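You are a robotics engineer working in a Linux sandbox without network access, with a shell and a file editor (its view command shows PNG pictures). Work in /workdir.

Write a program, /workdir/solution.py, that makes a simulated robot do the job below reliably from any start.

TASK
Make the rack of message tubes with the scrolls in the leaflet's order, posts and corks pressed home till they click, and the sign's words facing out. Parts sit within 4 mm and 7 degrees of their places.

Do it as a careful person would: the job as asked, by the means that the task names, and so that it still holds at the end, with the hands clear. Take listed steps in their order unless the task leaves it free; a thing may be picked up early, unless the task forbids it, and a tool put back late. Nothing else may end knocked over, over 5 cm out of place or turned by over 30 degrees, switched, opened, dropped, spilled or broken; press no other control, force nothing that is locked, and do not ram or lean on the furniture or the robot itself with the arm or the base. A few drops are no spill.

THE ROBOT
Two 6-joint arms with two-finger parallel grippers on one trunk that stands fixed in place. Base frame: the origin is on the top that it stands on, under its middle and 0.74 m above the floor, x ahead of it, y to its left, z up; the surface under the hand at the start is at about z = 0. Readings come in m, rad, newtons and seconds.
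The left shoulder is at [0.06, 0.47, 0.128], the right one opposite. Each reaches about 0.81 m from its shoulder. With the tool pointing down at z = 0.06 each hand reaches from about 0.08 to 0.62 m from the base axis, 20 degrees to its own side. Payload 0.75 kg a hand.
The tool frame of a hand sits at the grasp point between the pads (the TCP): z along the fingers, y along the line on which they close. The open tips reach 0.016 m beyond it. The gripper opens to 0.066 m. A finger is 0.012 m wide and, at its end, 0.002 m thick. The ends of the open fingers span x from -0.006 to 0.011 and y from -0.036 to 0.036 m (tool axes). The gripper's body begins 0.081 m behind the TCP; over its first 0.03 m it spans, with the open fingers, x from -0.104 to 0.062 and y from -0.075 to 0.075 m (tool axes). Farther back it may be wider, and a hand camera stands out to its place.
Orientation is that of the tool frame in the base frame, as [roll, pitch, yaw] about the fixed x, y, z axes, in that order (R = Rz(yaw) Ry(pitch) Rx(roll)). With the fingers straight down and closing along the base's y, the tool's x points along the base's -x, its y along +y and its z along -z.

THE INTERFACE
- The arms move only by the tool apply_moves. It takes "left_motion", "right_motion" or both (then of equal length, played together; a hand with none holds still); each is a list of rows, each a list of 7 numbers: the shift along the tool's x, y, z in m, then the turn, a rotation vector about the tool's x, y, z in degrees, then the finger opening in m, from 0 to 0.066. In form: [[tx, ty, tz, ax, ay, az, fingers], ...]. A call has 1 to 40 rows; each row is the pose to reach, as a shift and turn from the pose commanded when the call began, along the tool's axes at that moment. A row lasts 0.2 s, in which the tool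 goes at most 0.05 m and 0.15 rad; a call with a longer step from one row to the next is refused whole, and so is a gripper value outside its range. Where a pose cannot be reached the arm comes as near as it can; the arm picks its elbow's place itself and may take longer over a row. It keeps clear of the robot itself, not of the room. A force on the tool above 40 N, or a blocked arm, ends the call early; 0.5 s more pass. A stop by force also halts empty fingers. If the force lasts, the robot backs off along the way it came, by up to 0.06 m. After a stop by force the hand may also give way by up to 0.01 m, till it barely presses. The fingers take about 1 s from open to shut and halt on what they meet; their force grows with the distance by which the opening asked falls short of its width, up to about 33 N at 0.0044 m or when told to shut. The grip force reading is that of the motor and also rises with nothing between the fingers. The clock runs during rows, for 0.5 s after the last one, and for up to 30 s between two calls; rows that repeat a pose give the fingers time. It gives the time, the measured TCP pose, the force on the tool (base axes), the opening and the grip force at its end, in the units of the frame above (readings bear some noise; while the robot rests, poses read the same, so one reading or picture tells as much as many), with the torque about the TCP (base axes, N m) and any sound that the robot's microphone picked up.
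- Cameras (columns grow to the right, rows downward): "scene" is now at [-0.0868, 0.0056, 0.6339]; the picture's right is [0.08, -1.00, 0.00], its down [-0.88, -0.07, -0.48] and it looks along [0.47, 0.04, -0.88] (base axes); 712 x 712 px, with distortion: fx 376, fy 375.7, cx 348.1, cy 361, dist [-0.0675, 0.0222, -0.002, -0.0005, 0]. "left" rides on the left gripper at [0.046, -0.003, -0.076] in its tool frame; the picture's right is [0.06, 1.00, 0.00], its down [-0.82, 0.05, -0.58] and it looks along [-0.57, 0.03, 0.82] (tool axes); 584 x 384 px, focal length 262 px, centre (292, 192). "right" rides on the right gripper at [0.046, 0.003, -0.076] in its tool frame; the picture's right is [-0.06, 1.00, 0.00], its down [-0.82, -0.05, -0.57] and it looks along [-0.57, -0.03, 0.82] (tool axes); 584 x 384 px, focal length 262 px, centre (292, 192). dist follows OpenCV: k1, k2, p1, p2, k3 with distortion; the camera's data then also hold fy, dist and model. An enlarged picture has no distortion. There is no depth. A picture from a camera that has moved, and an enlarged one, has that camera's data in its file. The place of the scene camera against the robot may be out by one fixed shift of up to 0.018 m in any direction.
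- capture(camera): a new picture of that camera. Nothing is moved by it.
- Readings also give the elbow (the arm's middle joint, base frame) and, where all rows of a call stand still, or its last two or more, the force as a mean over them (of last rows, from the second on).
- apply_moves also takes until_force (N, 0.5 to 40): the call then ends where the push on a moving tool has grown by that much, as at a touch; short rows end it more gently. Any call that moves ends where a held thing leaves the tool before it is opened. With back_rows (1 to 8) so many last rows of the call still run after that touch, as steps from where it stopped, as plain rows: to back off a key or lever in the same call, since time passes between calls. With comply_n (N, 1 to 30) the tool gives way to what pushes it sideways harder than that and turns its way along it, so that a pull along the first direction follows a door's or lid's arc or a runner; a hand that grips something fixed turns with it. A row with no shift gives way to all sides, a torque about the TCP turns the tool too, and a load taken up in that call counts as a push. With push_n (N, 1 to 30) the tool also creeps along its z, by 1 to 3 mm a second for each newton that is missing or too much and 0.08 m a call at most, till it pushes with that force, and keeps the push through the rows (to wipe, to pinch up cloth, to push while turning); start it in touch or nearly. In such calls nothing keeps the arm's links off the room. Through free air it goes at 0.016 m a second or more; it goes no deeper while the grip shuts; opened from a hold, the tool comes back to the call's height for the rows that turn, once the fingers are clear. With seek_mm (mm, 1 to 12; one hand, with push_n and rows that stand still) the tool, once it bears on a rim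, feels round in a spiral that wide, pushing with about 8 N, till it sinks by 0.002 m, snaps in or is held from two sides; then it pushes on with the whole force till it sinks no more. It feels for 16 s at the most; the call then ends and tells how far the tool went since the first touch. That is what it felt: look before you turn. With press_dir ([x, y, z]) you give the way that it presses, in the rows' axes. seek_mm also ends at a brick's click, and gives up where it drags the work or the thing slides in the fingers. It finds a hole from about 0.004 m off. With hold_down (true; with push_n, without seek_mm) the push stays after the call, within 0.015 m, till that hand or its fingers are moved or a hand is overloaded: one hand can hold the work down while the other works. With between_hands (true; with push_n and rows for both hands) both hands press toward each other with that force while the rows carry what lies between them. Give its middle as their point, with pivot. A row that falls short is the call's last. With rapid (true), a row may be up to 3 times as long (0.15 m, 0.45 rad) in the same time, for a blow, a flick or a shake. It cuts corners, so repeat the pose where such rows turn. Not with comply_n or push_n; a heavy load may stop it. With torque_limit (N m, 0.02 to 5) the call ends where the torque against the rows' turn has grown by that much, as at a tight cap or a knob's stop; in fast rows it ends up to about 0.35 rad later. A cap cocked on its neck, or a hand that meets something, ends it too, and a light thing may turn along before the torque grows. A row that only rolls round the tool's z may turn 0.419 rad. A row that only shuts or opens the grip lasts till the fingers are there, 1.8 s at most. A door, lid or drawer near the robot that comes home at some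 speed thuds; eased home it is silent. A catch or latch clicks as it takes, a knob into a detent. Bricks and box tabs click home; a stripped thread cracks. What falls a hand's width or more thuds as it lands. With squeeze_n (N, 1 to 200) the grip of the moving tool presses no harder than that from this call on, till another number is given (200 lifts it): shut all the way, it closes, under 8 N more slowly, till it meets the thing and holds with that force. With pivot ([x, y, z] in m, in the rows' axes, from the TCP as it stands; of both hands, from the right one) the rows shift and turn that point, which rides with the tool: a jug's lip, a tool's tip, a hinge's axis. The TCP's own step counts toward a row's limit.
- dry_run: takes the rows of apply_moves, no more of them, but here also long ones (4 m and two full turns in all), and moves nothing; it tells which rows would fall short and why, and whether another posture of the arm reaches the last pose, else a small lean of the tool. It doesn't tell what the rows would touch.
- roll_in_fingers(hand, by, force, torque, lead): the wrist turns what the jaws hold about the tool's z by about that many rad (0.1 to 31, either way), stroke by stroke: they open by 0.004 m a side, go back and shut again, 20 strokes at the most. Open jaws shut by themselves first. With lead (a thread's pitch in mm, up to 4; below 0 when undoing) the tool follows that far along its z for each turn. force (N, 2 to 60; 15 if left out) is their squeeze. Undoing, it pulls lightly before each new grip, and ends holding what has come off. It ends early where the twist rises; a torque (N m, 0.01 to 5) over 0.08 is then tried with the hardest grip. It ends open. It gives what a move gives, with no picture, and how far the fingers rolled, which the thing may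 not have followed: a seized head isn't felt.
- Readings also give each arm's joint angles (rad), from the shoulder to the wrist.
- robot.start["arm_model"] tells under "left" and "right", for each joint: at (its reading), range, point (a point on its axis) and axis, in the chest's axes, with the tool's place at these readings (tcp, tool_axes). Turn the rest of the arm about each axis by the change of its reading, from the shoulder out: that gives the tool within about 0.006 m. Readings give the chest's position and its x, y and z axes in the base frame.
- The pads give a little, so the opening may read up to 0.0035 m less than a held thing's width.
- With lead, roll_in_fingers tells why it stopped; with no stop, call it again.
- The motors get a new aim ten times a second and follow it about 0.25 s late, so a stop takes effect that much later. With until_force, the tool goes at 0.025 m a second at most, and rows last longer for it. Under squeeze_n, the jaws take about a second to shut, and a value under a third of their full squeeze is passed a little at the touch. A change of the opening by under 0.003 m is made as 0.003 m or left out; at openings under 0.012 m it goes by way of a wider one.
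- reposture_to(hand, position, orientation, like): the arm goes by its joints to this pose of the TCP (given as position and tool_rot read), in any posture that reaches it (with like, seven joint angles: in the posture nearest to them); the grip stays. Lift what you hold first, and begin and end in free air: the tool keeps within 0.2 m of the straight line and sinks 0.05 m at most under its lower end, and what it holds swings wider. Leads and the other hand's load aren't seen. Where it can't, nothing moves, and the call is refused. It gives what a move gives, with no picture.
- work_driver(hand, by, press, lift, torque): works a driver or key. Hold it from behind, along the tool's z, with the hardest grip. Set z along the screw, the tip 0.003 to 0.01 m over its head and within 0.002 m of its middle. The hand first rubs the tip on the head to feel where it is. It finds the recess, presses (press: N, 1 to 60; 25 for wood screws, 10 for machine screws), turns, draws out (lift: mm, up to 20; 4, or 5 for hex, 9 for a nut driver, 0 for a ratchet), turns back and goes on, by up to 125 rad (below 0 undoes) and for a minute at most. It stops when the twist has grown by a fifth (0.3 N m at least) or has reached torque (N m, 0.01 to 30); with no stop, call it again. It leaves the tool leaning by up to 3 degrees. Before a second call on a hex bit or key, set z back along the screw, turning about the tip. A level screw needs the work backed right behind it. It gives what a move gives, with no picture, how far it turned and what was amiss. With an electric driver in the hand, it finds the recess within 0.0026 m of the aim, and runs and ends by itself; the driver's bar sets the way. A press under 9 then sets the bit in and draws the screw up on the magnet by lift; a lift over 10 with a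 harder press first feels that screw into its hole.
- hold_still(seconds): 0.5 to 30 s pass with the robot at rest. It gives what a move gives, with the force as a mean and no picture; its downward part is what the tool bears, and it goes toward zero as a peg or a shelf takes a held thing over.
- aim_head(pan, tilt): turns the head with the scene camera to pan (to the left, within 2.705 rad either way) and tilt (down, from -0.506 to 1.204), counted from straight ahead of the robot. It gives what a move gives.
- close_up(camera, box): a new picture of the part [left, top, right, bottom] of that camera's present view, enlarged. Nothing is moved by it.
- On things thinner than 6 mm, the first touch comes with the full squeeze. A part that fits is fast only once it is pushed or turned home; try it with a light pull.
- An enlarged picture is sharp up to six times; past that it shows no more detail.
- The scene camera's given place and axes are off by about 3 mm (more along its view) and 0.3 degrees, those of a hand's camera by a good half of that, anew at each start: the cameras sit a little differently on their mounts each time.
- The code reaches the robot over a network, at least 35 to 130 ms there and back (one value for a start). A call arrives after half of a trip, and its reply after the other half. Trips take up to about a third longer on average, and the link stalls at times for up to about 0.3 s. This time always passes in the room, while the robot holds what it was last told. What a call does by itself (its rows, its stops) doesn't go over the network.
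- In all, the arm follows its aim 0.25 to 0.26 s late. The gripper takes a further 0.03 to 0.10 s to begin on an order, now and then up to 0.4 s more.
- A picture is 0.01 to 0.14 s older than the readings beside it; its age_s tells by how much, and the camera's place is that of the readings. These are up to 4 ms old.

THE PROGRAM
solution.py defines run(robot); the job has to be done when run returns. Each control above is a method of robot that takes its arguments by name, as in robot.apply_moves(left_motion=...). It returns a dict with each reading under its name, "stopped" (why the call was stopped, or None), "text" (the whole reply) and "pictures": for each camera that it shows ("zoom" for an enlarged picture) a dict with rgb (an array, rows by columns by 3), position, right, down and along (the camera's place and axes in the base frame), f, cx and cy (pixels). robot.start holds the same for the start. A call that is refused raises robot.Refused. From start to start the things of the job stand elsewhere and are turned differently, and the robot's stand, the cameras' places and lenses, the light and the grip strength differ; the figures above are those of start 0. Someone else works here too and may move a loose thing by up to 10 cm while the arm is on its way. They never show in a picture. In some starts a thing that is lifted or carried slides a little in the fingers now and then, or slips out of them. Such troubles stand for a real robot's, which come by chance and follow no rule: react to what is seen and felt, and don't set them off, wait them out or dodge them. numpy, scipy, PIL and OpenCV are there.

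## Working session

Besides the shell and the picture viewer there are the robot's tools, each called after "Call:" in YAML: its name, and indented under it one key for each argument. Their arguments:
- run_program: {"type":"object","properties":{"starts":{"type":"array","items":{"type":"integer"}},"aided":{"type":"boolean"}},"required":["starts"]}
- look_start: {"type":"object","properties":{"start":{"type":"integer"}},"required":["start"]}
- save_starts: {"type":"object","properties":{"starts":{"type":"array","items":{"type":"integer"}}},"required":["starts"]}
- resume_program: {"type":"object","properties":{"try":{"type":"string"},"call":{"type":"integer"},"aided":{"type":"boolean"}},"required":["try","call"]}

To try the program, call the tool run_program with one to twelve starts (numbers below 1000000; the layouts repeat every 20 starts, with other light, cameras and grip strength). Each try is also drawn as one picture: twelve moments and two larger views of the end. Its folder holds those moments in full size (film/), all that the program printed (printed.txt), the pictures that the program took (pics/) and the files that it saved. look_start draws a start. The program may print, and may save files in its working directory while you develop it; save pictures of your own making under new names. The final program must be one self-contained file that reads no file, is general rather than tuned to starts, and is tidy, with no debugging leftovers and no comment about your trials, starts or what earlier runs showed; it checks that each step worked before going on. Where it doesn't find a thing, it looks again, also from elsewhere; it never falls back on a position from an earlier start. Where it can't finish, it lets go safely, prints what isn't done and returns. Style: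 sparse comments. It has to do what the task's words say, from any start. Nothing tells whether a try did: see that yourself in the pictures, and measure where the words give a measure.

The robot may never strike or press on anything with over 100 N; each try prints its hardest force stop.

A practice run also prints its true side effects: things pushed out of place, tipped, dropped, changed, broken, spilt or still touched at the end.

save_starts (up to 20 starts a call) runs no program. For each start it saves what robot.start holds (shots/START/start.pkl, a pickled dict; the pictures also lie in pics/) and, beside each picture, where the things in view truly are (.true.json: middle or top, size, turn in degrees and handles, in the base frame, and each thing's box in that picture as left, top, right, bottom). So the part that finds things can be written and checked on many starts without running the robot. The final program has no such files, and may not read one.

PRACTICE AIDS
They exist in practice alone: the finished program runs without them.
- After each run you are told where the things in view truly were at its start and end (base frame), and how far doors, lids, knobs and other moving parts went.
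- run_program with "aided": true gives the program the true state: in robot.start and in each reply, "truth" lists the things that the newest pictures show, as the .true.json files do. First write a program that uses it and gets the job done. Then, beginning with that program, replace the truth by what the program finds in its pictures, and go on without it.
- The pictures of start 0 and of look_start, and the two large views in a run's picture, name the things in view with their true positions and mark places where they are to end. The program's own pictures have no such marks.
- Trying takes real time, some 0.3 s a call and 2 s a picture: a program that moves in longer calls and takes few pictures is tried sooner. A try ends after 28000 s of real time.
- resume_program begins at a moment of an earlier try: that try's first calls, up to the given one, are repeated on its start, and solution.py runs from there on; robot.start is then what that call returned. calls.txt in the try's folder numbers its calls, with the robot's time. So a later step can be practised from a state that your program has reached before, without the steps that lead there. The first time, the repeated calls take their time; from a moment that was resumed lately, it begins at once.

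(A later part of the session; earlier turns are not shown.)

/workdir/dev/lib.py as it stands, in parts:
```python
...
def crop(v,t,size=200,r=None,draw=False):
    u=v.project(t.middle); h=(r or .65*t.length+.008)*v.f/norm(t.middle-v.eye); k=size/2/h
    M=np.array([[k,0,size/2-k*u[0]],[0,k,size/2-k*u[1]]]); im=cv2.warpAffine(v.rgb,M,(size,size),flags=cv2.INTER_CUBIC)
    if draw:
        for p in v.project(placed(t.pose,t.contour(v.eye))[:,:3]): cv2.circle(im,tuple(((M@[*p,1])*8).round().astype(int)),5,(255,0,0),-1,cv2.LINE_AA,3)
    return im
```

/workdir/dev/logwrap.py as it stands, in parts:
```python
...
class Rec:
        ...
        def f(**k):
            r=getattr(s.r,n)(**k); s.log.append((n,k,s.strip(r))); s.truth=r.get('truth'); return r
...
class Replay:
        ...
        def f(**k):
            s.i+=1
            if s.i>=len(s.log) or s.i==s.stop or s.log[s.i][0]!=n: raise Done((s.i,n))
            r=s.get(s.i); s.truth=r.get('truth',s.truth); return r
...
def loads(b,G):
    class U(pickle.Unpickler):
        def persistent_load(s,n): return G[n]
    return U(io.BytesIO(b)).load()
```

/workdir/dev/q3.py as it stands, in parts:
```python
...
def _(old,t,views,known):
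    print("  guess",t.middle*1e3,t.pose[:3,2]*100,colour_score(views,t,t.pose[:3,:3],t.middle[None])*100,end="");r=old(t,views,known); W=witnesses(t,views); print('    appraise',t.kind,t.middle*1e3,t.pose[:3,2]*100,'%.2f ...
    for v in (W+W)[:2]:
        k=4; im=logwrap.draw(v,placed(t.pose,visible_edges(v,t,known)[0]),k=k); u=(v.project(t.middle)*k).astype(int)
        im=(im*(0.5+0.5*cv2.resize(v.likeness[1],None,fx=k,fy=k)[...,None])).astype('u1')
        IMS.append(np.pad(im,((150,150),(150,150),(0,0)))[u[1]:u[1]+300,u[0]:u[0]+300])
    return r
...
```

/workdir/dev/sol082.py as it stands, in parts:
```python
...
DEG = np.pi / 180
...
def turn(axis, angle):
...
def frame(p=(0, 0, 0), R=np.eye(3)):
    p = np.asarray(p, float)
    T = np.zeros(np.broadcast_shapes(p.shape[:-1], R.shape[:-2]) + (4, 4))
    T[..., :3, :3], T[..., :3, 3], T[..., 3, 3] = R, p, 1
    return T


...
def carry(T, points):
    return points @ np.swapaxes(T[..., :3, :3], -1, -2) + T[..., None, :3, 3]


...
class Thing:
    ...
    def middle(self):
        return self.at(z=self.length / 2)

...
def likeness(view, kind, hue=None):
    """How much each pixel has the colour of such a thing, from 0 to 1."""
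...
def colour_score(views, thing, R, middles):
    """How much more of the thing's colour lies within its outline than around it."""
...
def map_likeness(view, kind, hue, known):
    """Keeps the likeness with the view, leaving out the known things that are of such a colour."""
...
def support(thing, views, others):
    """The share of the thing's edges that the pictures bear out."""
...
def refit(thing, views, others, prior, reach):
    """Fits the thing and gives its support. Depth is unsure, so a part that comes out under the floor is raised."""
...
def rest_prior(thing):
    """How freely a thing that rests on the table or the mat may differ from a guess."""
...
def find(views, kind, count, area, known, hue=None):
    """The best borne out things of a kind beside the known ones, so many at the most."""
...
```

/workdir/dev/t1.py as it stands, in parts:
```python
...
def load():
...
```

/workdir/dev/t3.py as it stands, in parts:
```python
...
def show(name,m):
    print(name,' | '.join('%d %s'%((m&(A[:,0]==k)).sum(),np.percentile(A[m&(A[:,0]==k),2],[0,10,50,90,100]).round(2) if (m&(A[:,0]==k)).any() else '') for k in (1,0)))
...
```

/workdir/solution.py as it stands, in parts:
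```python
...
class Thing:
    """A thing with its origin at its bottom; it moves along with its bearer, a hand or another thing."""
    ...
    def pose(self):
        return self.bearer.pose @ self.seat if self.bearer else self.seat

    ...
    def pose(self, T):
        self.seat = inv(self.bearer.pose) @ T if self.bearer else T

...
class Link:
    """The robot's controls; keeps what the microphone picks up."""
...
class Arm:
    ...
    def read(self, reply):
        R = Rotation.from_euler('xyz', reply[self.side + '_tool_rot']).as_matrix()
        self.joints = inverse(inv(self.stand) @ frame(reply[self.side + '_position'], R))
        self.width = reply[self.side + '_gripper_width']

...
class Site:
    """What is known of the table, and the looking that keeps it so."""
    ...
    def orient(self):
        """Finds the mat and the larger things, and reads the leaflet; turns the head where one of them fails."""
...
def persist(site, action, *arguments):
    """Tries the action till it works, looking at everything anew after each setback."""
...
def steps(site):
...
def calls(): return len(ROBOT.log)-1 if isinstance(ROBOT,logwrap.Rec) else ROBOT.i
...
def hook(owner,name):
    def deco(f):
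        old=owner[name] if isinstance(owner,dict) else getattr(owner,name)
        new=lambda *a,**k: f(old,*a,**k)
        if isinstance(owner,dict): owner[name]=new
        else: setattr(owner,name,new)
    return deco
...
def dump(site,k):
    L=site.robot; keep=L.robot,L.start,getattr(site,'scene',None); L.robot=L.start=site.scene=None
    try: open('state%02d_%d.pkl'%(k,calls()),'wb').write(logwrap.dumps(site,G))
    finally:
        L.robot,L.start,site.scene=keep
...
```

View /workdir/v/a.png

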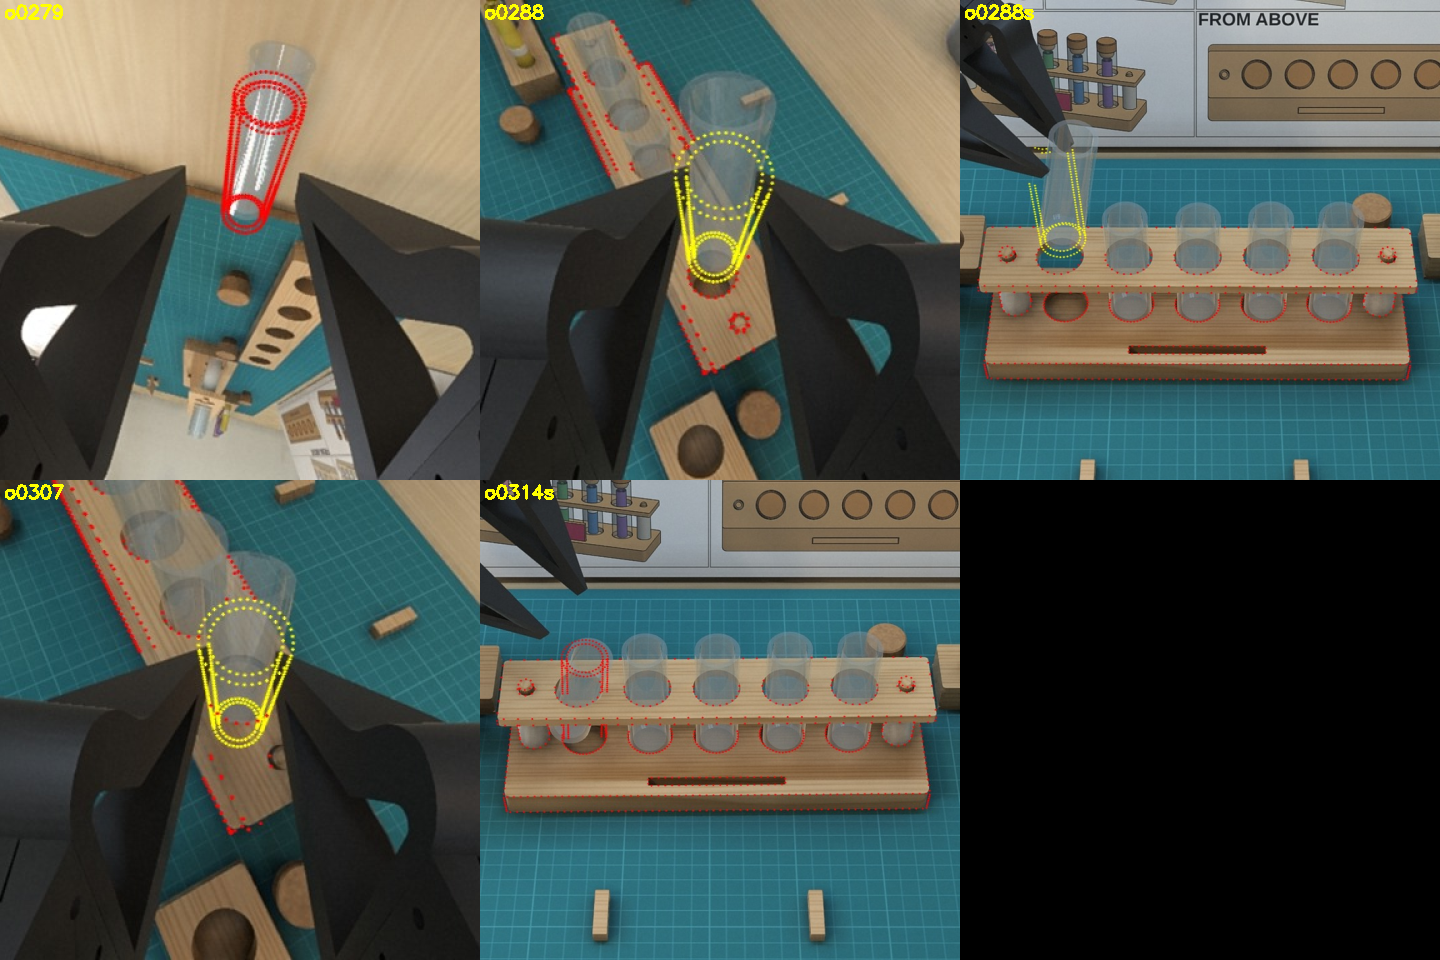

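```bash
cd /workdir; ls dev; cat dev/logwrap.py; sed -n '/^def probes/,/^def guesses/p' src/d_find.py; sed -n '/^def guesses/,+8p' src/d_find.py
```

```text
__pycache__
c1.py
c2.py
c3.py
c4.py
cache.py
col.py
core.py
corkcases.pkl
devtail.py
drawtail.py
droptail.py
ed.py
ends.py
f1.py
fin.py
fliptail.py
force.old
hand.py
handposes.pkl
idle.py
io_.py
j1.py
j2.py
kin.py
last.py
leantail.py
lib.py
logwrap.py
looks.pkl
looptail.py
looptail2.py
looptail3.py
m1.py
mosaics.pkl
mouth.pkl
msg.py
p1.py
p2.py
p3.py
p4.py
p5.py
p6.py
p7.py
p8.py
p9.py
pics.py
pitch.py
pk.py
pushtail.py
q1.py
q2.py
q3.py
q4.py
q5.py
raw.py
rd.py
resume.old
rt.py
rt2.py
see.py
sg.py
sg2.py
signtail.py
site1.pkl
slide.py
sol024.py
sol027.py
sol035.py
sol037.py
sol041.py
sol042.py
sol043.py
sol044.py
sol057.py
sol059.py
sol071.py
sol082.py
sol_keep.py
st.py
summ.py
t1.py
t10.py
t11.py
t12.py
t2.py
t3.py
t4.py
t5.py
t5b.py
t6.py
t7.py
t8.py
t9.py
tr.py
trunk.py
tubes
tubeset.log
tubeset.py
u1.py
u10.py
u11.py
u2.py
u3.py
u4.py
u5.py
u6.py
u7.py
u8.py
u9.py
w1.py
w10.py
w11.py
w12.py
w13.py
w14.py
w15.py
w2.py
w3.py
w4.py
w5.py
w6.py
w7.py
w8.py
w9.py
x1.py
x2.py
x3.py
x4.py
x5.py
x6.py
y1.py
y2.py
y3.py
y4.py
y5.py
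y6.py
z1.py
z2.py
z3.py
z4.py
import pickle,glob,cv2,numpy as np
class Rec:
    def __init__(s,robot):
        s.r=robot; s.start=robot.start; s.Refused=robot.Refused; s.log=[('start',{},s.strip(robot.start))]; s.truth=robot.start.get('truth')
    def strip(s,r):
        return {a:(b if a!='pictures' else {c:{x:y for x,y in p.items() if x!='rgb'} for c,p in b.items()}) for a,b in r.items() if a!='truth' or r['pictures']}
    def __getattr__(s,n):
        def f(**k):
            r=getattr(s.r,n)(**k); s.log.append((n,k,s.strip(r))); s.truth=r.get('truth'); return r
        return f
    def save(s): pickle.dump(s.log,open('log.pkl','wb'))
class Done(Exception): pass
class Replay:
    class Refused(Exception): pass
    def __init__(s,d,stop=None):
        s.d=d; s.log=pickle.load(open(d+'/log.pkl','rb')); s.i=0; s.stop=stop; s.num=dict(zip([i for i,l in enumerate(s.log) if l[2]['pictures']],sorted({int(f.split('/')[-1].split('_')[0]) for f in glob.glob(d+'/pics/*.png')}))); s.start=s.get(0); s.truth=s.start.get('truth')
    def get(s,i):
        r=dict(s.log[i][2]); r['pictures']={c:dict(p,rgb=cv2.imread('%s/pics/%03d_%s.png'%(s.d,s.num[i],c))[:,:,::-1].copy()) for c,p in r['pictures'].items()}
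        return r
    def __getattr__(s,n):
        def f(**k):
            s.i+=1
            if s.i>=len(s.log) or s.i==s.stop or s.log[s.i][0]!=n: raise Done((s.i,n))
            r=s.get(s.i); s.truth=r.get('truth',s.truth); return r
        return f
    def save(s): pass
def draw(v,P,col=(255,0,0),img=None,k=1):
    img=cv2.resize(v.rgb,None,fx=k,fy=k,interpolation=cv2.INTER_CUBIC) if img is None else img
    for u in (v.project(P[:,:3])+.5)*k-.5:
        if abs(u).max()<5000: cv2.circle(img,tuple((u*8).astype(int)),6,col,-1,cv2.LINE_AA,3)
    return img
def show(ims,cols,name='/workdir/v/a.png'):
    h=max(i.shape[0] for i in ims);w=max(i.shape[1] for i in ims)
    W=np.zeros((h*((len(ims)+cols-1)//cols),w*cols,3),'u1')
    for k,i in enumerate(ims): W[k//cols*h:k//cols*h+i.shape[0],k%cols*w:k%cols*w+i.shape[1]]=i
    cv2.imwrite(name,W[:,:,::-1])
import io
def dumps(obj,G):
    class P(pickle.Pickler):
        def persistent_id(s,o):
            if isinstance(o,type) and G.get(o.__name__) is o and o.__name__ in ('Site','Thing','Arm','View','Space','Link'): return o.__name__
        def reducer_override(s,o):
            if type(o).__name__ in ('Site','Thing','Arm','View','Space','Link'): return _new,(type(o),),o.__dict__
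            return NotImplemented
    f=io.BytesIO(); P(f).dump(obj); return f.getvalue()
def _new(c): return c.__new__(c)
def loads(b,G):
    class U(pickle.Unpickler):
        def persistent_load(s,n): return G[n]
    return U(io.BytesIO(b)).load()
def probes(view, thing, R, middles):
    """Pixels on and just beside a thing for each place of its middle."""
    if thing.kind not in ROUND:
        (hx, hy), h = thing.solids[0][0], thing.length / 2
        on = lattice([-0.8 * hx, 0.8 * hx], np.linspace(-0.92, 0.92, 7) * hy, [h] if hx > 0.01 else [0, 0.7 * h])
        off = np.vstack([lattice([hx + 0.005], np.linspace(-0.9, 0.9, 5) * hy, [h + 0.003]),
                         lattice([-hx - 0.005], np.linspace(-0.9, 0.9, 5) * hy, [-h - 0.005]),
                         lattice([-0.5 * hx, 0.5 * hx], [-hy - 0.009, hy + 0.009], [0])])
        return (view.project(middles[:, None] + P @ R.T) for P in (on, off))
    rays = unit(middles - view.eye)[:, None]
    axis = R[:, 2]
    side = unit(np.cross(rays, axis + 1e-4))
    ahead = np.cross(side, rays)
    half, ways = thing.length / 2, np.array([[-1], [1]])
    low, high = {'post': (-0.025, 0.015), 'cork': (-0.002, 0.0105)}.get(thing.kind, (-half, half))
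    spine = middles[:, None] + np.linspace(low, high, 6 if thing.kind != 'cork' else 2)[:, None] * axis
    cap = thing.radius * abs(rays @ axis)[..., None] * ahead
    ends = np.concatenate([spine[:, :1] - 0.6 * cap, spine[:, -1:] + 0.6 * cap], 1)
    on = [spine + k * thing.radius * side for k in (-0.65, 0, 0.65)] + [ends]
    off = [spine + k * (thing.radius + 0.004) * side for k in (-1, 1)]
    beyond = middles[:, None] + ways * (half * axis + cap + 0.004 * ahead)
    off += [beyond + k * thing.radius * side for k in (-0.4, 0.4)]
    return (view.project(np.concatenate(P, 1)) for P in (on, off))


def colour_score(views, thing, R, middles):
    """How much more of the thing's colour lies within its outline than around it."""
    total, weight = 0, 1e-6
    for view in views:
        like, clear = view.likeness
        on, off = probes(view, thing, R, middles)
        seen = view.sample(clear, on).mean(1)
        inside = view.sample(like, on).mean(1) / (seen + 1e-6)
        around = view.sample(like, off).mean(1) / np.maximum(view.sample(clear, off).mean(1), 0.5)
        w = seen ** 2 * (1 if view is views[0] else np.clip(0.2 / norm(middles - view.eye, axis=1), 0, 0.8) ** 2)
        total, weight = total + w * (inside - 0.7 * around), weight + w
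    return total / np.maximum(weight, 0.3)


def map_likeness(view, kind, hue, known):
    """Keeps the likeness with the view, leaving out the known things that are of such a colour."""
    clear = view.free.copy()
    similar = WHITE if kind in WHITE else ('scroll', 'sign') if kind == 'scroll' else set(SOLIDS) - set(WHITE)
    for thing in known:
        if thing.kind == 'leaflet' or thing.kind in similar:
            view.blot(clear, carry(thing.pose, thing.corners()))
    view.likeness = likeness(view, kind, hue) * clear, clear


def guesses(views, kind, hue, area, count, props):
def guesses(views, kind, hue, area, count, props):
    """Groups of rival poses of rest, within the area (two corners), whose outline holds the thing's colour.

    With props, which are footprints, they are poses that rest on one of those.
    """
    thing, view = Thing(kind, np.eye(4), hue), views[0]
    like = view.likeness[0]
    xy = lattice(*(np.arange(lo, hi, 0.003 if kind in ROUND else 0.004) for lo, hi in zip(*area)))
    outside = (abs(xy) - MAT_HALF).max(1)
```

```bash
cd /workdir; cat src/c_view.py; grep -nE "SURVEY|PLAN|STEP|ENDS" runs/083_start402/notes.txt | head -40 | cut -c1-250
```

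```text
# ---------------------------------------------------------------- pictures

# The step in red, green and blue from the mat to what lies beside or on it.
OFF_MAT = np.array([-1, 0.5, 0.5])


def stated_pose(picture):
    u, _, v = np.linalg.svd(np.c_[picture['right'], picture['down'], picture['along']])
    return frame(picture['position'], u @ v)


def stitch(pictures, f):
    """Joins enlarged pictures of one camera into one."""
    centres = np.array([[p['cx'], p['cy']] for p in pictures])
    sizes = np.array([p['rgb'].shape[1::-1] for p in pictures])
    scales = np.array([[f / p['f']] for p in pictures])
    lo, hi = (-centres * scales).min(0), ((sizes - centres) * scales).max(0)
    total = 0
    for p, centre, size, k in zip(pictures, centres, sizes, scales[:, 0]):
        ramps = [np.minimum(np.arange(n), np.arange(n)[::-1]) for n in size[::-1]]
        w = np.minimum.outer(*ramps).astype('f4')[..., None]
        M = np.c_[np.eye(2) * k, -lo - 0.5 - k * (centre - 0.5)]
        total = total + cv2.warpAffine(np.dstack([p['rgb'] * w, w]), M, tuple((hi - lo).astype(int)))
    rgb = (total[..., :3] / (total[..., 3:] + 1e-3) + 0.5).astype('u1')
    return dict(pictures[0], f=f, cx=-lo[0], cy=-lo[1], rgb=rgb)


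def summit(score, weight):
    """Sub-sample offset from the middle, and height, of the best peak of each row."""
    inner = score[:, 1:-1]
    peaks = (inner >= score[:, :-2]) & (inner >= score[:, 2:])
    i = np.argmax(inner * peaks * weight[1:-1], 1) + 1
    a, b, c = (score[np.arange(len(score)), i + k] for k in (-1, 0, 1))
    shift = np.clip(0.5 * (a - c) / np.minimum(a - 2 * b + c, -1e-9), -0.5, 0.5)
    return i + shift - score.shape[1] // 2, b * (b >= a) * (b >= c)


class View:
    def __init__(self, picture, pose):
        self.pose, self.f, self.rgb = pose, picture['f'], picture['rgb']
        self.centre = np.array([picture['cx'], picture['cy']]) - 0.5
        self.size = np.array(self.rgb.shape[1::-1])
        self.image = cv2.GaussianBlur(self.rgb.astype('f4'), (0, 0), 0.7)
        log = np.log(self.image + 8)
        self.grey = log.mean(2)
        self.warmth = log[..., 0] - log[..., 2]
        self.green = log[..., 1] - (log[..., 0] + log[..., 2]) / 2
        self.teal = np.clip((log[..., 1:].mean(2) - log[..., 0] - 0.15) / 0.2, 0, 1)
        self.free = cv2.erode((self.rgb.max(2) > 0).astype('f4'), np.ones((3, 3)))
        self.tones = self.likeness = None

    @property
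    def eye(self):
        return self.pose[:3, 3]

    def project(self, points, pose=None):
        pose = self.pose if pose is None else pose
        d = (points - pose[:3, 3]) @ pose[:3, :3]
        return d[..., :2] / np.maximum(d[..., 2:], 1e-3) * self.f + self.centre

    def rays(self, uv):
        return np.concatenate([(uv - self.centre) / self.f, np.ones(uv.shape[:-1] + (1,))], -1) @ self.pose[:3, :3].T

    def sample(self, image, uv):
        flat = np.clip(uv.reshape(-1, 2), -10, 1e4).astype('f4')
        padded = np.pad(flat, ((0, 1024 - len(flat) % 1024), (0, 0))).reshape(-1, 1024, 2)
        out = cv2.remap(image, padded, None, cv2.INTER_LINEAR, borderMode=cv2.BORDER_CONSTANT)
        return out.reshape((-1,) + image.shape[2:])[:len(flat)].reshape(uv.shape[:-1] + image.shape[2:])

    def blot(self, mask, points):
        """Clears the outline of the points in the mask."""
        points = points[(points - self.eye) @ self.pose[:3, 2] > 0.01]
        if len(points) > 2:
            cv2.fillConvexPoly(mask, cv2.convexHull(self.project(points).astype('i4')), 0)

    def unmasked(self):
        view = copy.copy(self)
        view.free = np.pad(np.ones_like(self.free)[1:-1, 1:-1], 1)
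        return view

    def sees(self, points):
        return self.sample(self.free, self.project(points)) > 0.9

    def across(self, edges):
        """Each edge's pixel, its tangent and normal there, and the pixels to a millimetre along it."""
        uv = self.project(edges[:, :3])
        t = self.project(edges[:, :3] + edges[:, 3:] * 1e-3) - uv
        return uv, unit(t), unit(t)[:, ::-1] * [1, -1], norm(t, axis=1)

    def profiles(self, edges, reach, colour=None):
        """The steps in colour along a line across each edge; also the lines' offsets, middles and normals."""
        uv, t, n, _ = self.across(edges)
        step = max(1, reach / 20)
        s = np.arange(-int(reach / step) - 2, int(reach / step) + 3) * step
        line = uv[:, None] + s[:, None] * n[:, None]
        p = sum(self.sample(self.image, line + k * t[:, None]) for k in (-1.5, 0, 1.5)) / 3
        d = (p[:, 2:] - p[:, :-2]) / (p.mean((1, 2), keepdims=True) + 10)
        if colour is None:
            grey = d.mean(2, keepdims=True)
            score = np.hypot(1.4 * grey[..., 0], 2.5 * norm(d - grey, axis=2))
        else:
            score = d @ colour
        free = self.sample(self.free, line) > 0.9
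        return score * (free[:, 2:] & free[:, :-2]), s[1:-1], uv, n

    def find_edges(self, edges, reach, colour=None):
        """The strength, pixel and normal of the best step in colour near each edge."""
        score, s, uv, n = self.profiles(edges, reach, colour)
        shift, strength = summit(score, np.exp(-0.5 * (s / reach) ** 2))
        return strength, uv + n * (shift * (s[1] - s[0]))[:, None], n

    def find_grid(self, reach):
        """Edges on the mat's lines, their pixels, and normals scaled to millimetres."""
        uv, t, n, along = self.across(GRID)
        wide = abs(((self.project(GRID[:, :3] + GRID[:, [4, 3, 5]] * 1e-3) - uv) * n).sum(1))
        clean = cv2.erode(self.teal * self.free, np.ones((5, 5)))
        keep = (self.sample(clean, uv) > 0.9) & (wide > 0.55) & (wide < 8)
        P, uv, t, n, along, wide = (a[keep] for a in (GRID, uv, t, n, along, wide))
        s = np.arange(-15, 16) * 0.4
        line = uv[:, None] + s[:, None] * (n * wide[:, None])[:, None]
        p = sum(self.sample(self.grey, line + k * (t * along[:, None])[:, None]) for k in np.linspace(-3, 3, 5)) / 5
        p = (p[:, 2:] + p[:, 1:-1] + p[:, :-2]) / 3
        ridge = p[:, 4:-4] - np.maximum(p[:, 8:], p[:, :-8]) / 2 - (p[:, 8:] + p[:, :-8]) / 4
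        shift, height = summit(ridge, np.exp(-0.5 * (s[5:-5] / reach) ** 2))
        ok = height > 0.004
        return P[ok], (uv + n * (shift * 0.4 * wide)[:, None])[ok], (n / wide[:, None])[ok]

    def shows_mat(self, points, things):
        Q = self.eye + (points - self.eye) * (MAT_TOP - self.eye[2]) / (points[:, 2:] - self.eye[2])
        return (abs(Q[:, :2]) < MAT_HALF).all(1) & ~hidden_by(things, self.eye, Q, 0)

    def mat_border(self, things):
        """The edges of the mat's visible part, all with the mat on the same hand."""
        edges = [rectangle(0, 0, *MAT_HALF, MAT_TOP, 0.006)]
        edges += [placed(t.pose, rectangle(0, 0, *t.solids[0][0], z, 0.004))
                  for t in things if t.kind not in ROUND for z in (0, t.length)]
        edges = np.vstack(edges)
        aside = unit(np.cross(edges[:, 3:], self.eye - edges[:, :3])) * 0.0005
        a, b = (self.shows_mat(edges[:, :3] + k * aside, things) for k in (1, -1))
        edges[a, 3:] *= -1
        return edges[a != b]

    def match_mat(self, covariance, things):
        """Moves the camera till the mat's colour lies where it should (cross-entropy search)."""
        uv = lattice(np.arange(4, self.size[0], 10), np.arange(4, self.size[1], 10))
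        uv = uv[self.free[uv[:, 1], uv[:, 0]] > 0.5]
        label, rays = self.teal[uv[:, 1], uv[:, 0]] * 2 - 1, self.rays(uv)
        random = np.random.default_rng(0)
        mean, spread, prior = np.zeros(6), covariance, inv(covariance)

        def cells(xy):
            return xy[..., ::-1] / 0.004 + [300, 200]

        for _ in range(7):
            eye = self.eye + mean[:3]
            expected = np.zeros((400, 600), 'f4')
            patches = [(lattice([-1, 1], [-1, 1]) * MAT_HALF, 2)]
            for P in (carry(t.pose, t.corners()) for t in things):
                shadow = eye + (P - eye) * (MAT_TOP - eye[2]) / np.minimum(P[:, 2:] - eye[2], -0.02)
                patches.append((shadow[:, :2], 0))
            for xy, value in patches:
                cv2.fillConvexPoly(expected, cv2.convexHull((cells(xy) * 8).astype('i4')), value, 8, 3)
            X = random.multivariate_normal(mean, spread, 300)
            X[0] = mean
            D, p = rays @ np.swapaxes(rot(X[:, 3:]), 1, 2), self.eye + X[:, :3]
            Q = p[:, None, :2] + D[..., :2] * ((MAT_TOP - p[:, 2:]) / np.minimum(D[..., 2], -1e-3))[..., None]
            agree = (self.sample(cv2.GaussianBlur(expected, (0, 0), 1), cells(Q)) * label).sum(1)
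            best = X[np.argsort(0.5 * ((X @ prior) * X).sum(1) - agree / 4)[:25]]
            mean, spread = best.mean(0), 1.5 * np.cov(best.T) + 0.08 * spread
        self.pose = nudged(self.pose, mean)

    def miscount(self, things):
        """The shift by whole lines of the grid that lays the mat's border best on the picture."""
        edges = self.mat_border(things)
        shifts = lattice([0, -1, 1], [0, -1, 1], [0]) * GRID_PITCH
        agree = np.array([self.find_edges(edges - np.r_[shift, 0, 0, 0], 2, OFF_MAT)[0] > 0.06 for shift in shifts])
        gain = (agree > agree[0]).sum(1) - 2 * (agree < agree[0]).sum(1)
        return shifts[gain.argmax() if gain.max() > 5 else 0]

    def locate(self, covariance, things, border_reaches=()):
        """Finds the camera's pose from the mat; gives the fit's information, or None if it is poor."""
        start, prior = self.pose, inv(covariance)
        x = np.zeros(6)

        def misfit(x):
            return ((self.project(P[:, :3], nudged(start, x)) - q) * n).sum(1)

        for reach in border_reaches:
            edges = self.mat_border(things)
            strength, q, n = self.find_edges(edges, reach, OFF_MAT)
            P, q, n = (a[strength > 0.06] for a in (edges, q, n))
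            x, _ = solve(misfit, prior, reach / 2, x)
            self.pose = nudged(start, x)
        for reach in (2.5, 1.5, 1, 1):
            P, q, n = self.find_grid(reach)
            x, info = solve(misfit, prior, reach / 2, x)
            self.pose = nudged(start, x)
        # The lines of both directions have to agree.
        if len(P) > 80 and ((abs(misfit(x)) < 0.5) @ P[:, 3:5] > 0.62 * P[:, 3:5].sum(0) + 3).all():
            shift = self.miscount(things)
            if border_reaches or not shift.any():
                self.pose = frame(shift) @ self.pose
                return info
        self.pose = start
        return None


def mat_grid():
    xs, ys = (np.arange(1 - n, n) * GRID_PITCH for n in np.round(MAT_HALF / GRID_PITCH))
    along_y = lattice(xs, ys[:-1] + GRID_PITCH / 2, [MAT_TOP], [0], [1], [0])
    along_x = lattice(xs[:-1] + GRID_PITCH / 2, ys, [MAT_TOP], [1], [0], [0])
    return np.vstack([along_y, along_x])


GRID = mat_grid()


8:[9] STEP 0
16:[40] ENDS tube up 1.0 0.1 0.14 
19:[40] ENDS tube up 1.0 0.1 0.148 
22:[40] ENDS tube up 1.0 0.1 0.144 
25:[40] ENDS tube up 1.0 0.1 0.146 
28:[40] ENDS tube up 0.3 0 0.302 FLIPPED
31:[40] ENDS post up 0.0 0 0.0906 
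34:[40] ENDS post up -0.4 0 0.0764 
37:[40] ENDS cork up 1.0 0.1 0.687 
40:[40] ENDS cork up 1.0 0.1 0.748 
43:[40] ENDS cork up 1.0 0.1 0.636 
46:[40] ENDS cork up 1.0 0.1 0.463 
49:[40] ENDS cork up -1.0 0 0.242 
50:[40] SURVEY t[ 28 240  53]:1.03 t[128 234  52]:1.01 t[118 -30  52]:1.00 t[132 127  52]:0.92 t[ 15 452  22]:0.80 p[-148  -51   19]:1.29 p[-173   -1   14]:1.23 c[ 32 159  20]:1.37 c[  97 -114   20]:1.34 c[ 21 319  20]:1.34 c[145 387  20]:1.23 c[  -4
51:[40] STEP 1 post 0.11
52:[40] PLAN post cost 6.56 left from [-148.1  -50.7   18.7] up 0.0 pitch -55 (array([-130.,  320.,   10.]), 1) cpu 1.2
55:[45] ENDS post up -0.0 0.0906 0.134 
62:[54] ENDS post up 1.0 0.134 0.131 
66:[58] PLAN post cost 0.557 left from [-128.9  320.5   35. ] up 1.0 pitch 0 goal cpu 0.2
74:[71] ENDS post up 1.0 0.131 0.135 
88:[83] STEP 2 post -0.11
89:[83] PLAN post cost 8.19 left from [-172.8   -0.5   14.1] up -0.4 pitch -90 (array([-87.5, 271.7,  19. ]), 0) cpu 1.5
92:[87] ENDS post up -0.5 0.0764 0.101 
99:[96] ENDS post up 0.1 0.101 0.162 
103:[100] PLAN post cost 5.25 left from [-101.3  251.2   19. ] up 0.0 pitch 52 (array([ -30., -180.,   10.]), 1) cpu 1.2
106:[104] ENDS post up -0.0 0.162 0.219 
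113:[113] ENDS post up 1.0 0.219 0.205 
117:[119] PLAN post cost 0.399 right from [ -29.1 -180.    35. ] up 1.0 pitch 12 goal cpu 0.3
125:[133] ENDS post up 1.0 0.205 0.149 
137:[143] STEP 3
138:[143] STEP 4 plate 0
139:[143] PLAN plate cost 0.866 left from [-95.3   0.1  21.7] up 1.0 pitch 12 goal cpu 0.0
157:[166] STEP 5 tube -0.08
158:[166] PLAN tube cost 1.44 right from [118.1 -29.9  52.4] up 1.0 pitch 32 goal cpu 0.5
161:[171] ENDS tube up 1.0 0.144 0.245 
168:[180] ENDS tube up 1.0 0.245 0.148 
186:[193] STEP 6 tube -0.04
187:[193] PLAN tube cost 1.2 left from [127.8 234.   52.4] up 1.0 pitch 32 goal cpu 0.4
190:[198] ENDS tube up 1.0 0.148 0.184 
197:[207] ENDS tube up 1.0 0.184 0.159 
```

```bash
cd /workdir; cat dev/tubeset.py; ls dev/tubes | wc -l; ls -t dev/*.py | head -12; cat dev/$(ls -t dev | grep -E '^w1[0-9]' | head -1); cat dev/lib.py | head -60; nproc
```

```text
import sys,os,glob; sys.path.insert(0,'/workdir/dev')
D=os.path.abspath(sys.argv[1]); os.chdir(D)
exec(open(D+'/solution.py').read())
picture=lambda *a:0
REC=[]; PAR={}; FINAL={}; KEEP=[]
def grab(ctx,t,views):
    KEEP.append(t)
    for v in views:
        uv=v.project(carry(t.pose,t.corners())); lo=np.maximum(uv.min(0)-25,0).astype(int); hi=np.minimum(uv.max(0)+25,v.size).astype(int)
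        if (hi-lo).min()<30 or ((carry(t.pose,t.corners())-v.eye)@v.pose[:3,2]).min()<.01: continue
        sl=np.s_[lo[1]:hi[1],lo[0]:hi[0]]
        REC.append(dict(run=os.path.basename(D),call=calls(),ctx=ctx,id=id(t),par=PAR.get(id(t),0),pose=t.pose.copy(),eye=v.pose.copy(),f=v.f,centre=v.centre-lo,rgb=v.rgb[sl].copy(),free=v.free[sl].astype('u1'),tones=tones(v)[sl].astype('f2'),hand=v.rgb.shape[1]==584))
LAST=[]
@hook(Site,'watch')
def _(old,s,*a):
    LAST[:]=r=old(s,*a); return r
DEPTH=[0]
@hook(G,'refit_ends')
def _(old,t,views,*a):
    z=t.pose[:3,2].copy(); r=old(t,views,*a)
    if t.kind=='tube' and not DEPTH[0]:
        PAR[id(t)]=PAR.get(id(t),0)^int(z@t.pose[:3,2]<0); grab('survey',t,views)
    return r
def around(ctx,t,f):
    if t.kind!='tube': return f()
    z=t.pose[:3,2].copy(); DEPTH[0]=1; LAST[:]=[]
    try: return f()
    finally:
        DEPTH[0]=0; PAR[id(t)]=PAR.get(id(t),0)^int(z@t.pose[:3,2]<0); grab(ctx,t,LAST)
@hook(G,'see_thing')
def _(old,site,arm,t): return around('see',t,lambda:old(site,arm,t))
@hook(G,'see_hold')
def _(old,site,arm,*a): return around('hold',arm.held,lambda:old(site,arm,*a))
@hook(G,'inspect')
def _(old,site,t,y): return around('inspect',t,lambda:old(site,t,y))
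@hook(G,'let_go')
def _(old,site,arm,b,pose):
    if arm.held.kind=='tube' and b is not None: FINAL[id(arm.held)]=PAR.get(id(arm.held),0)^hasattr(arm.held,'forced')
    old(site,arm,b,pose)
try:
    ROBOT=logwrap.Replay(D); s=Site(ROBOT); s.orient()
    for st in list(steps(s))[:10]: persist(s,*st)
except BaseException as e: print(D[-12:],repr(e)[:80])
for r in REC: r['right']=None if r['id'] not in FINAL else r['par']==FINAL[r['id']]
pickle.dump(REC,open('/workdir/dev/tubes/%s.pkl'%os.path.basename(D),'wb'))
print(D[-12:],len(REC),len(FINAL),sum(r['right'] is False for r in REC),flush=True)
42
dev/sol082.py
dev/leantail.py
dev/fliptail.py
dev/t7.py
dev/t6.py
dev/t5.py
dev/t4.py
dev/t3.py
dev/t2.py
dev/tubeset.py
dev/t1.py
dev/last.py
exec(open('/workdir/dev/w14.py').read().split("use=['topR'")[0])
P=[]
for c,vs in cs:
    t=T('tube',c['before'].copy()); t.p=[12.75,9.9,2,2,3]; t.use=['topR','topr','sideR']; refit(t,vs,[],c['prior'],0.005); P.append(t)
def scan(name,items,f,vals):
    out=[np.mean([f(t,vs,x) for t,vs in items]) for x in vals]; print(name,' '.join('%.2f:%.2f'%a for a in zip(vals,out)))
def sup(t,vs,edges):
    tot=[]
    for v in vs:
        E=placed(t.pose,edges); E=E[v.sees(E[:,:3])]
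        if len(E)<4: continue
        s,q,n=v.find_edges(E,1.5); tot+=list(ramp(s,.03,.15)*np.exp(-.5*(((v.project(E[:,:3])-q)*n).sum(1)/.6)**2))
    return np.mean(tot) if tot else 0
it=[(t,vs) for t,(c,vs) in zip(P,cs)]
def grp(k,i):
    def f(t,vs,x):
        p=list(t.p); p[i]=x; return sup(t,vs,groups(p,carry(inv(t.pose),vs[0].eye[None])[0])[k])
    return f
scan('sideR',it,grp('sideR',0),np.arange(12.25,13.3,.25)); scan('topr',it,grp('topr',1),np.arange(9.25,10.8,.25)); scan('sider',it,grp('sider',1),np.arange(9.25,10.8,.25))
scan('botR z',it,grp('botR',3),np.arange(0,6.)); scan('botc',it,grp('botc',2),np.arange(0,5.)); scan('floor z',it,grp('floor',4),np.arange(0,7.))
B=[(c,[mk(v) for v in c['views']]) for c in cases('019_start[34]') if c['type']=='fit' and c['kind']=='base' and c['call']<200]
bare=[(Thing('base',c['after']),vs) for c,vs in B if not any(k=='plate' and .06<p[2,3]<.07 for k,p,_ in c['others'])]
full=[(Thing('base',c['after']),vs) for c,vs in B if any(k=='plate' and .06<p[2,3]<.07 for k,p,_ in c['others'])]
print(len(bare),len(full))
scan('pocket',bare,lambda t,vs,r:sup(t,vs,np.vstack([circle(ROW_X,y,r*1e-3,.016,.002) for y in POCKETS])),np.arange(12.75,14.3,.25))
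scan('plate hole',full,lambda t,vs,r:sup(t,vs,np.vstack([circle(ROW_X,y,r*1e-3,.062,.002) for y in POCKETS])),np.arange(12.75,14.3,.25))
scan('pin hole',full,lambda t,vs,r:sup(t,vs,np.vstack([circle(ROW_X,y,r*1e-3,.062,.002) for y in STUDS])),np.arange(3.5,6.3,.25))
scan('slot',bare,lambda t,vs,r:sup(t,vs,rectangle(SLOT_X,0,r*1e-3,.0403,.016,.002)),np.arange(2.25,3.8,.25))
scan('slot len',bare,lambda t,vs,r:sup(t,vs,np.vstack([segment((SLOT_X-.002,k*r*1e-3,.016),(SLOT_X+.002,k*r*1e-3,.016),.001) for k in(1,-1)])),np.arange(39.5,42.3,.5))
for kind in('post','scroll'):
    it=[(Thing(kind,c['after']),[mk(v) for v in c['views']]) for c in cases('019_start[34]') if c['type']=='fit' and c['kind']==kind and c['reach']<.01]
    def f(t,vs,r):
        out=[]
        for v in vs:
            e=carry(inv(t.pose),v.eye[None])[0]; sp=np.arccos(r*1e-3/norm(e[:2]))
            out.append(sup(t,[v],np.vstack([segment((*q,0.004),(*q,.036),.002) for q in (r*1e-3*np.array([np.cos(a),np.sin(a)]) for a in np.arctan2(e[1],e[0])+np.array([-sp,sp]))])))
        return np.mean(out)
    scan(kind,it,f,SOLIDS[kind][0][0]*1e3+np.arange(-.5,.6,.25))
import sys,glob,pickle,time; sys.path.insert(0,'/workdir/dev')
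exec(''.join(open(f).read() for f in sorted(glob.glob('/workdir/src/[a-y]_*.py'))))
import logwrap
np.set_printoptions(precision=1,suppress=True,linewidth=200)
def mk(v):
    rgb=cv2.imdecode(v[0],1); w=View(dict(rgb=rgb,f=v[2],cx=v[3][0]+.5,cy=v[3][1]+.5),v[1]); w.free=np.unpackbits(v[4])[:rgb.shape[0]*rgb.shape[1]].reshape(rgb.shape[:2]).astype('f4'); return w
def cases(p):
    for f in sorted(glob.glob('/workdir/runs/%s/cases.pkl'%p)):
        for c in pickle.load(open(f,'rb')): c['run']=f.split('/')[-2]; yield c
def crop(v,t,size=200,r=None,draw=False):
    u=v.project(t.middle); h=(r or .65*t.length+.008)*v.f/norm(t.middle-v.eye); k=size/2/h
    M=np.array([[k,0,size/2-k*u[0]],[0,k,size/2-k*u[1]]]); im=cv2.warpAffine(v.rgb,M,(size,size),flags=cv2.INTER_CUBIC)
    if draw:
        for p in v.project(placed(t.pose,t.contour(v.eye))[:,:3]): cv2.circle(im,tuple(((M@[*p,1])*8).round().astype(int)),5,(255,0,0),-1,cv2.LINE_AA,3)
    return im
2
```

```bash
cd /workdir; cat > dev/a1.py <<'E'
# replays a run up to a call, with the run's own solution, and keeps the close looks at tubes
import sys,os,glob; sys.path.insert(0,'/workdir/dev')
D=os.path.abspath(sys.argv[1]); os.chdir(D)
exec(open(D+'/solution.py').read())
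picture=lambda *a:0
KEEP={}; LAST=[]
@hook(Site,'watch')
def _(old,s,*a):
    LAST[:]=r=old(s,*a); return r
@hook(Site,'search')
def _(old,s,views,kind,hue,missing):
    if kind=='tube' and missing: KEEP['survey',calls()]=logwrap.dumps((views,s.things,s.stands),G)
    return old(s,views,kind,hue,missing)
def keep(name,site,t,arm,f):
    before=t.pose.copy(); LAST[:]=[]
    try: return f()
    finally:
        if t.kind=='tube' and calls()>270: KEEP[name,calls()]=logwrap.dumps((list(LAST),[Thing(x.kind,x.pose.copy()) for x in site.things if x is not t],site.stands,before,t.pose.copy(),arm and arm.pose,site.base.pose,site.origin),G)
@hook(G,'see_thing')
def _(old,site,arm,t): return keep('see',site,t,arm,lambda:old(site,arm,t))
@hook(G,'see_hold')
def _(old,site,arm,*a): return keep('hold',site,arm.held,arm,lambda:old(site,arm,*a))
@hook(G,'inspect')
def _(old,site,t,y): return keep('inspect',site,t,None,lambda:old(site,t,y))
try:
    ROBOT=logwrap.Replay(D,int(sys.argv[2])); s=Site(ROBOT)
    Link.__reduce__=lambda s:(int,())
    s.orient()
    _d=logwrap.dumps
    def dumps(o,G):
        L=s.robot; k=L.robot,L.start; L.robot=L.start=None
        try: return _d(o,G)
        finally: L.robot,L.start=k
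    logwrap.dumps=dumps
    for st in list(steps(s))[:10]: persist(s,*st)
except BaseException as e: print(D[-12:],repr(e)[:80])
pickle.dump(KEEP,open('/workdir/dev/k402.pkl','wb')); print(list(KEEP))
E
time python3 dev/a1.py runs/083_start402 322; ls -la dev/k402.pkl
```

```text
setback: the tube has left its place
083_start402 Done((322, 'close_up'))
[('survey', 40), ('inspect', 275), ('see', 279), ('hold', 288), ('hold', 297), ('hold', 301), ('hold', 307), ('inspect', 314), ('inspect', 319)]
-rw-r--r-- 1 agent agent 351116374 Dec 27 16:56 dev/k402.pkl
real	0m30.631s
user	0m37.970s
sys	0m0.616s
```

```bash
cd /workdir; cat > dev/a2.py <<'E'
exec(open('/workdir/dev/lib.py').read())
K=pickle.load(open('/workdir/dev/k402.pkl','rb')); G=globals()
L=lambda *k: logwrap.loads(K[k],G)
def true_pose(origin,c,tilt,yaw,off=(0,0,0)):
    return origin@frame(np.add(c,off),turn(2,yaw*DEG)@turn(1,tilt*DEG))@frame([0,0,-.0425])
def d(t): return '%s ax %s'%((t.middle*1e3).round(1),(t.pose[:3,2]*100).round())
E
cat > dev/a3.py <<'E'
exec(open('/workdir/dev/a2.py').read())
views,things,stands,before,after,tool,base,origin=L('see',279)
print(len(views), carry(origin,np.array([[.378,.465,.012]]))*1e3, carry(origin,np.array([[.493,.249,.053]]))*1e3)
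t=Thing('tube',before); print('before',d(t),t.propped); t=Thing('tube',after); print('after',d(t),t.propped,support(t,views,things),[support(t,[v],things) for v in views])
ims=[]
for flip in (90,-90):
  for yaw in (89,):
    r=Thing('tube',frame([.013,.450,.01275],turn(2,yaw*DEG)@turn(1,flip*DEG))@frame([0,0,-.0425]))
    print(rest_prior(r).diagonal()**-.5*1e3)
    for reach in (.007,.004): s=refit(r,views,things,rest_prior(r),reach); print(d(r),s,[support(r,[v],things) for v in views])
    for v in views: map_likeness(v,'tube',None,things)
    print('colour',colour_score(views,r,r.pose[:3,:3],r.middle[None]))
    ims+=[crop(v,r,350,draw=True) for v in views]
ims+=[crop(v,r,350) for v in views]
for v in views:
    w=copy.copy(v); w.rgb=np.repeat((v.likeness[0]*255).astype('u1')[...,None],3,2); ims.append(crop(w,r,350))
old=appraise
def appraise(t,v,k):
    a=d(t); s=old(t,v,k); print('  guess',a,'->',d(t),'%.2f %.2f %.2f'%(t.edge,t.colour,s)); return s
for x in find(views,'tube',1,t.middle[:2]+[[-.025],[.025]],things+stands): print('found',d(x),x.edge,x.score)
logwrap.show(ims,4)
E
python3 dev/a3.py
```

```text
2 [[ 10.7 463.9  12. ]] [[125.7 247.9  53. ]]
before [ 15.  451.8  21.7] ax [-3. 97. 26.] False
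after [ 12.9 441.5  18.6] ax [ 0. 98. 18.] False 0.14937265106744482 [np.float64(0.1823325069253803), np.float64(0.11641279520950928)]
[ 10.  10.   5. 200. 200. 200.]
[ 13.9 450.5  11.7] ax [  1. 100.   0.] 0.3581643962226176 [np.float64(0.24599415191877247), np.float64(0.4703346405264627)]
[ 14.  450.6  11.6] ax [  1. 100.   0.] 0.3624285289832083 [np.float64(0.25379925453975904), np.float64(0.47105780342665754)]
colour [0.9]
[ 10.  10.   5. 200. 200. 200.]
[ 13.8 451.9  12. ] ax [   0. -100.   -3.] 0.35624189537835704 [np.float64(0.31022207716094335), np.float64(0.4000236415640959)]
[ 13.8 452.   12.1] ax [   1. -100.   -3.] 0.3500281436300049 [np.float64(0.31018493071959546), np.float64(0.36331111000274696)]
colour [0.9]
  guess [ 11.9 449.5  12.8] ax [  -0. -100.    0.] -> [ 13.8 451.9  11.8] ax [   0. -100.   -2.] 0.35 0.94 0.82
  guess [ 14.9 419.5  12.8] ax [100.   0.   0.] -> [ 22.1 422.3  10.3] ax [100.   6.  -2.] 0.08 0.07 0.11
  guess [ 14.9 449.5  42.5] ax [  0.   0. 100.] -> [ 19.8 449.1  42.5] ax [  0.  -0. 100.] 0.27 0.30 0.42
  guess [ -0.1 419.5  12.8] ax [50. 87.  0.] -> [ -2.4 414.6  12.9] ax [40. 92. -7.] 0.16 0.30 0.31
  guess [ -3.1 419.5  12.8] ax [100.   0.   0.] -> [ -7.6 421.1   9.5] ax [100.   6.   6.] 0.06 0.17 0.14
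  guess [ 26.9 416.5  12.8] ax [-97. -26.   0.] -> [ 26.4 419.2  10.1] ax [-93. -37.   5.] 0.09 0.41 0.30
  guess [ 26.9 422.5  12.8] ax [-87.  50.   0.] -> [ 32.9 414.8  15.6] ax [-85.  53.   5.] 0.13 0.13 0.19
  guess [ 11.9 416.5  42.5] ax [  0.   0. 100.] -> [ 13.9 404.9  42.4] ax [  0.  -0. 100.] 0.13 0.22 0.25
found [ 13.8 451.9  11.8] ax [   0. -100.   -2.] 0.3528246084337043 0.8212798210291661
```

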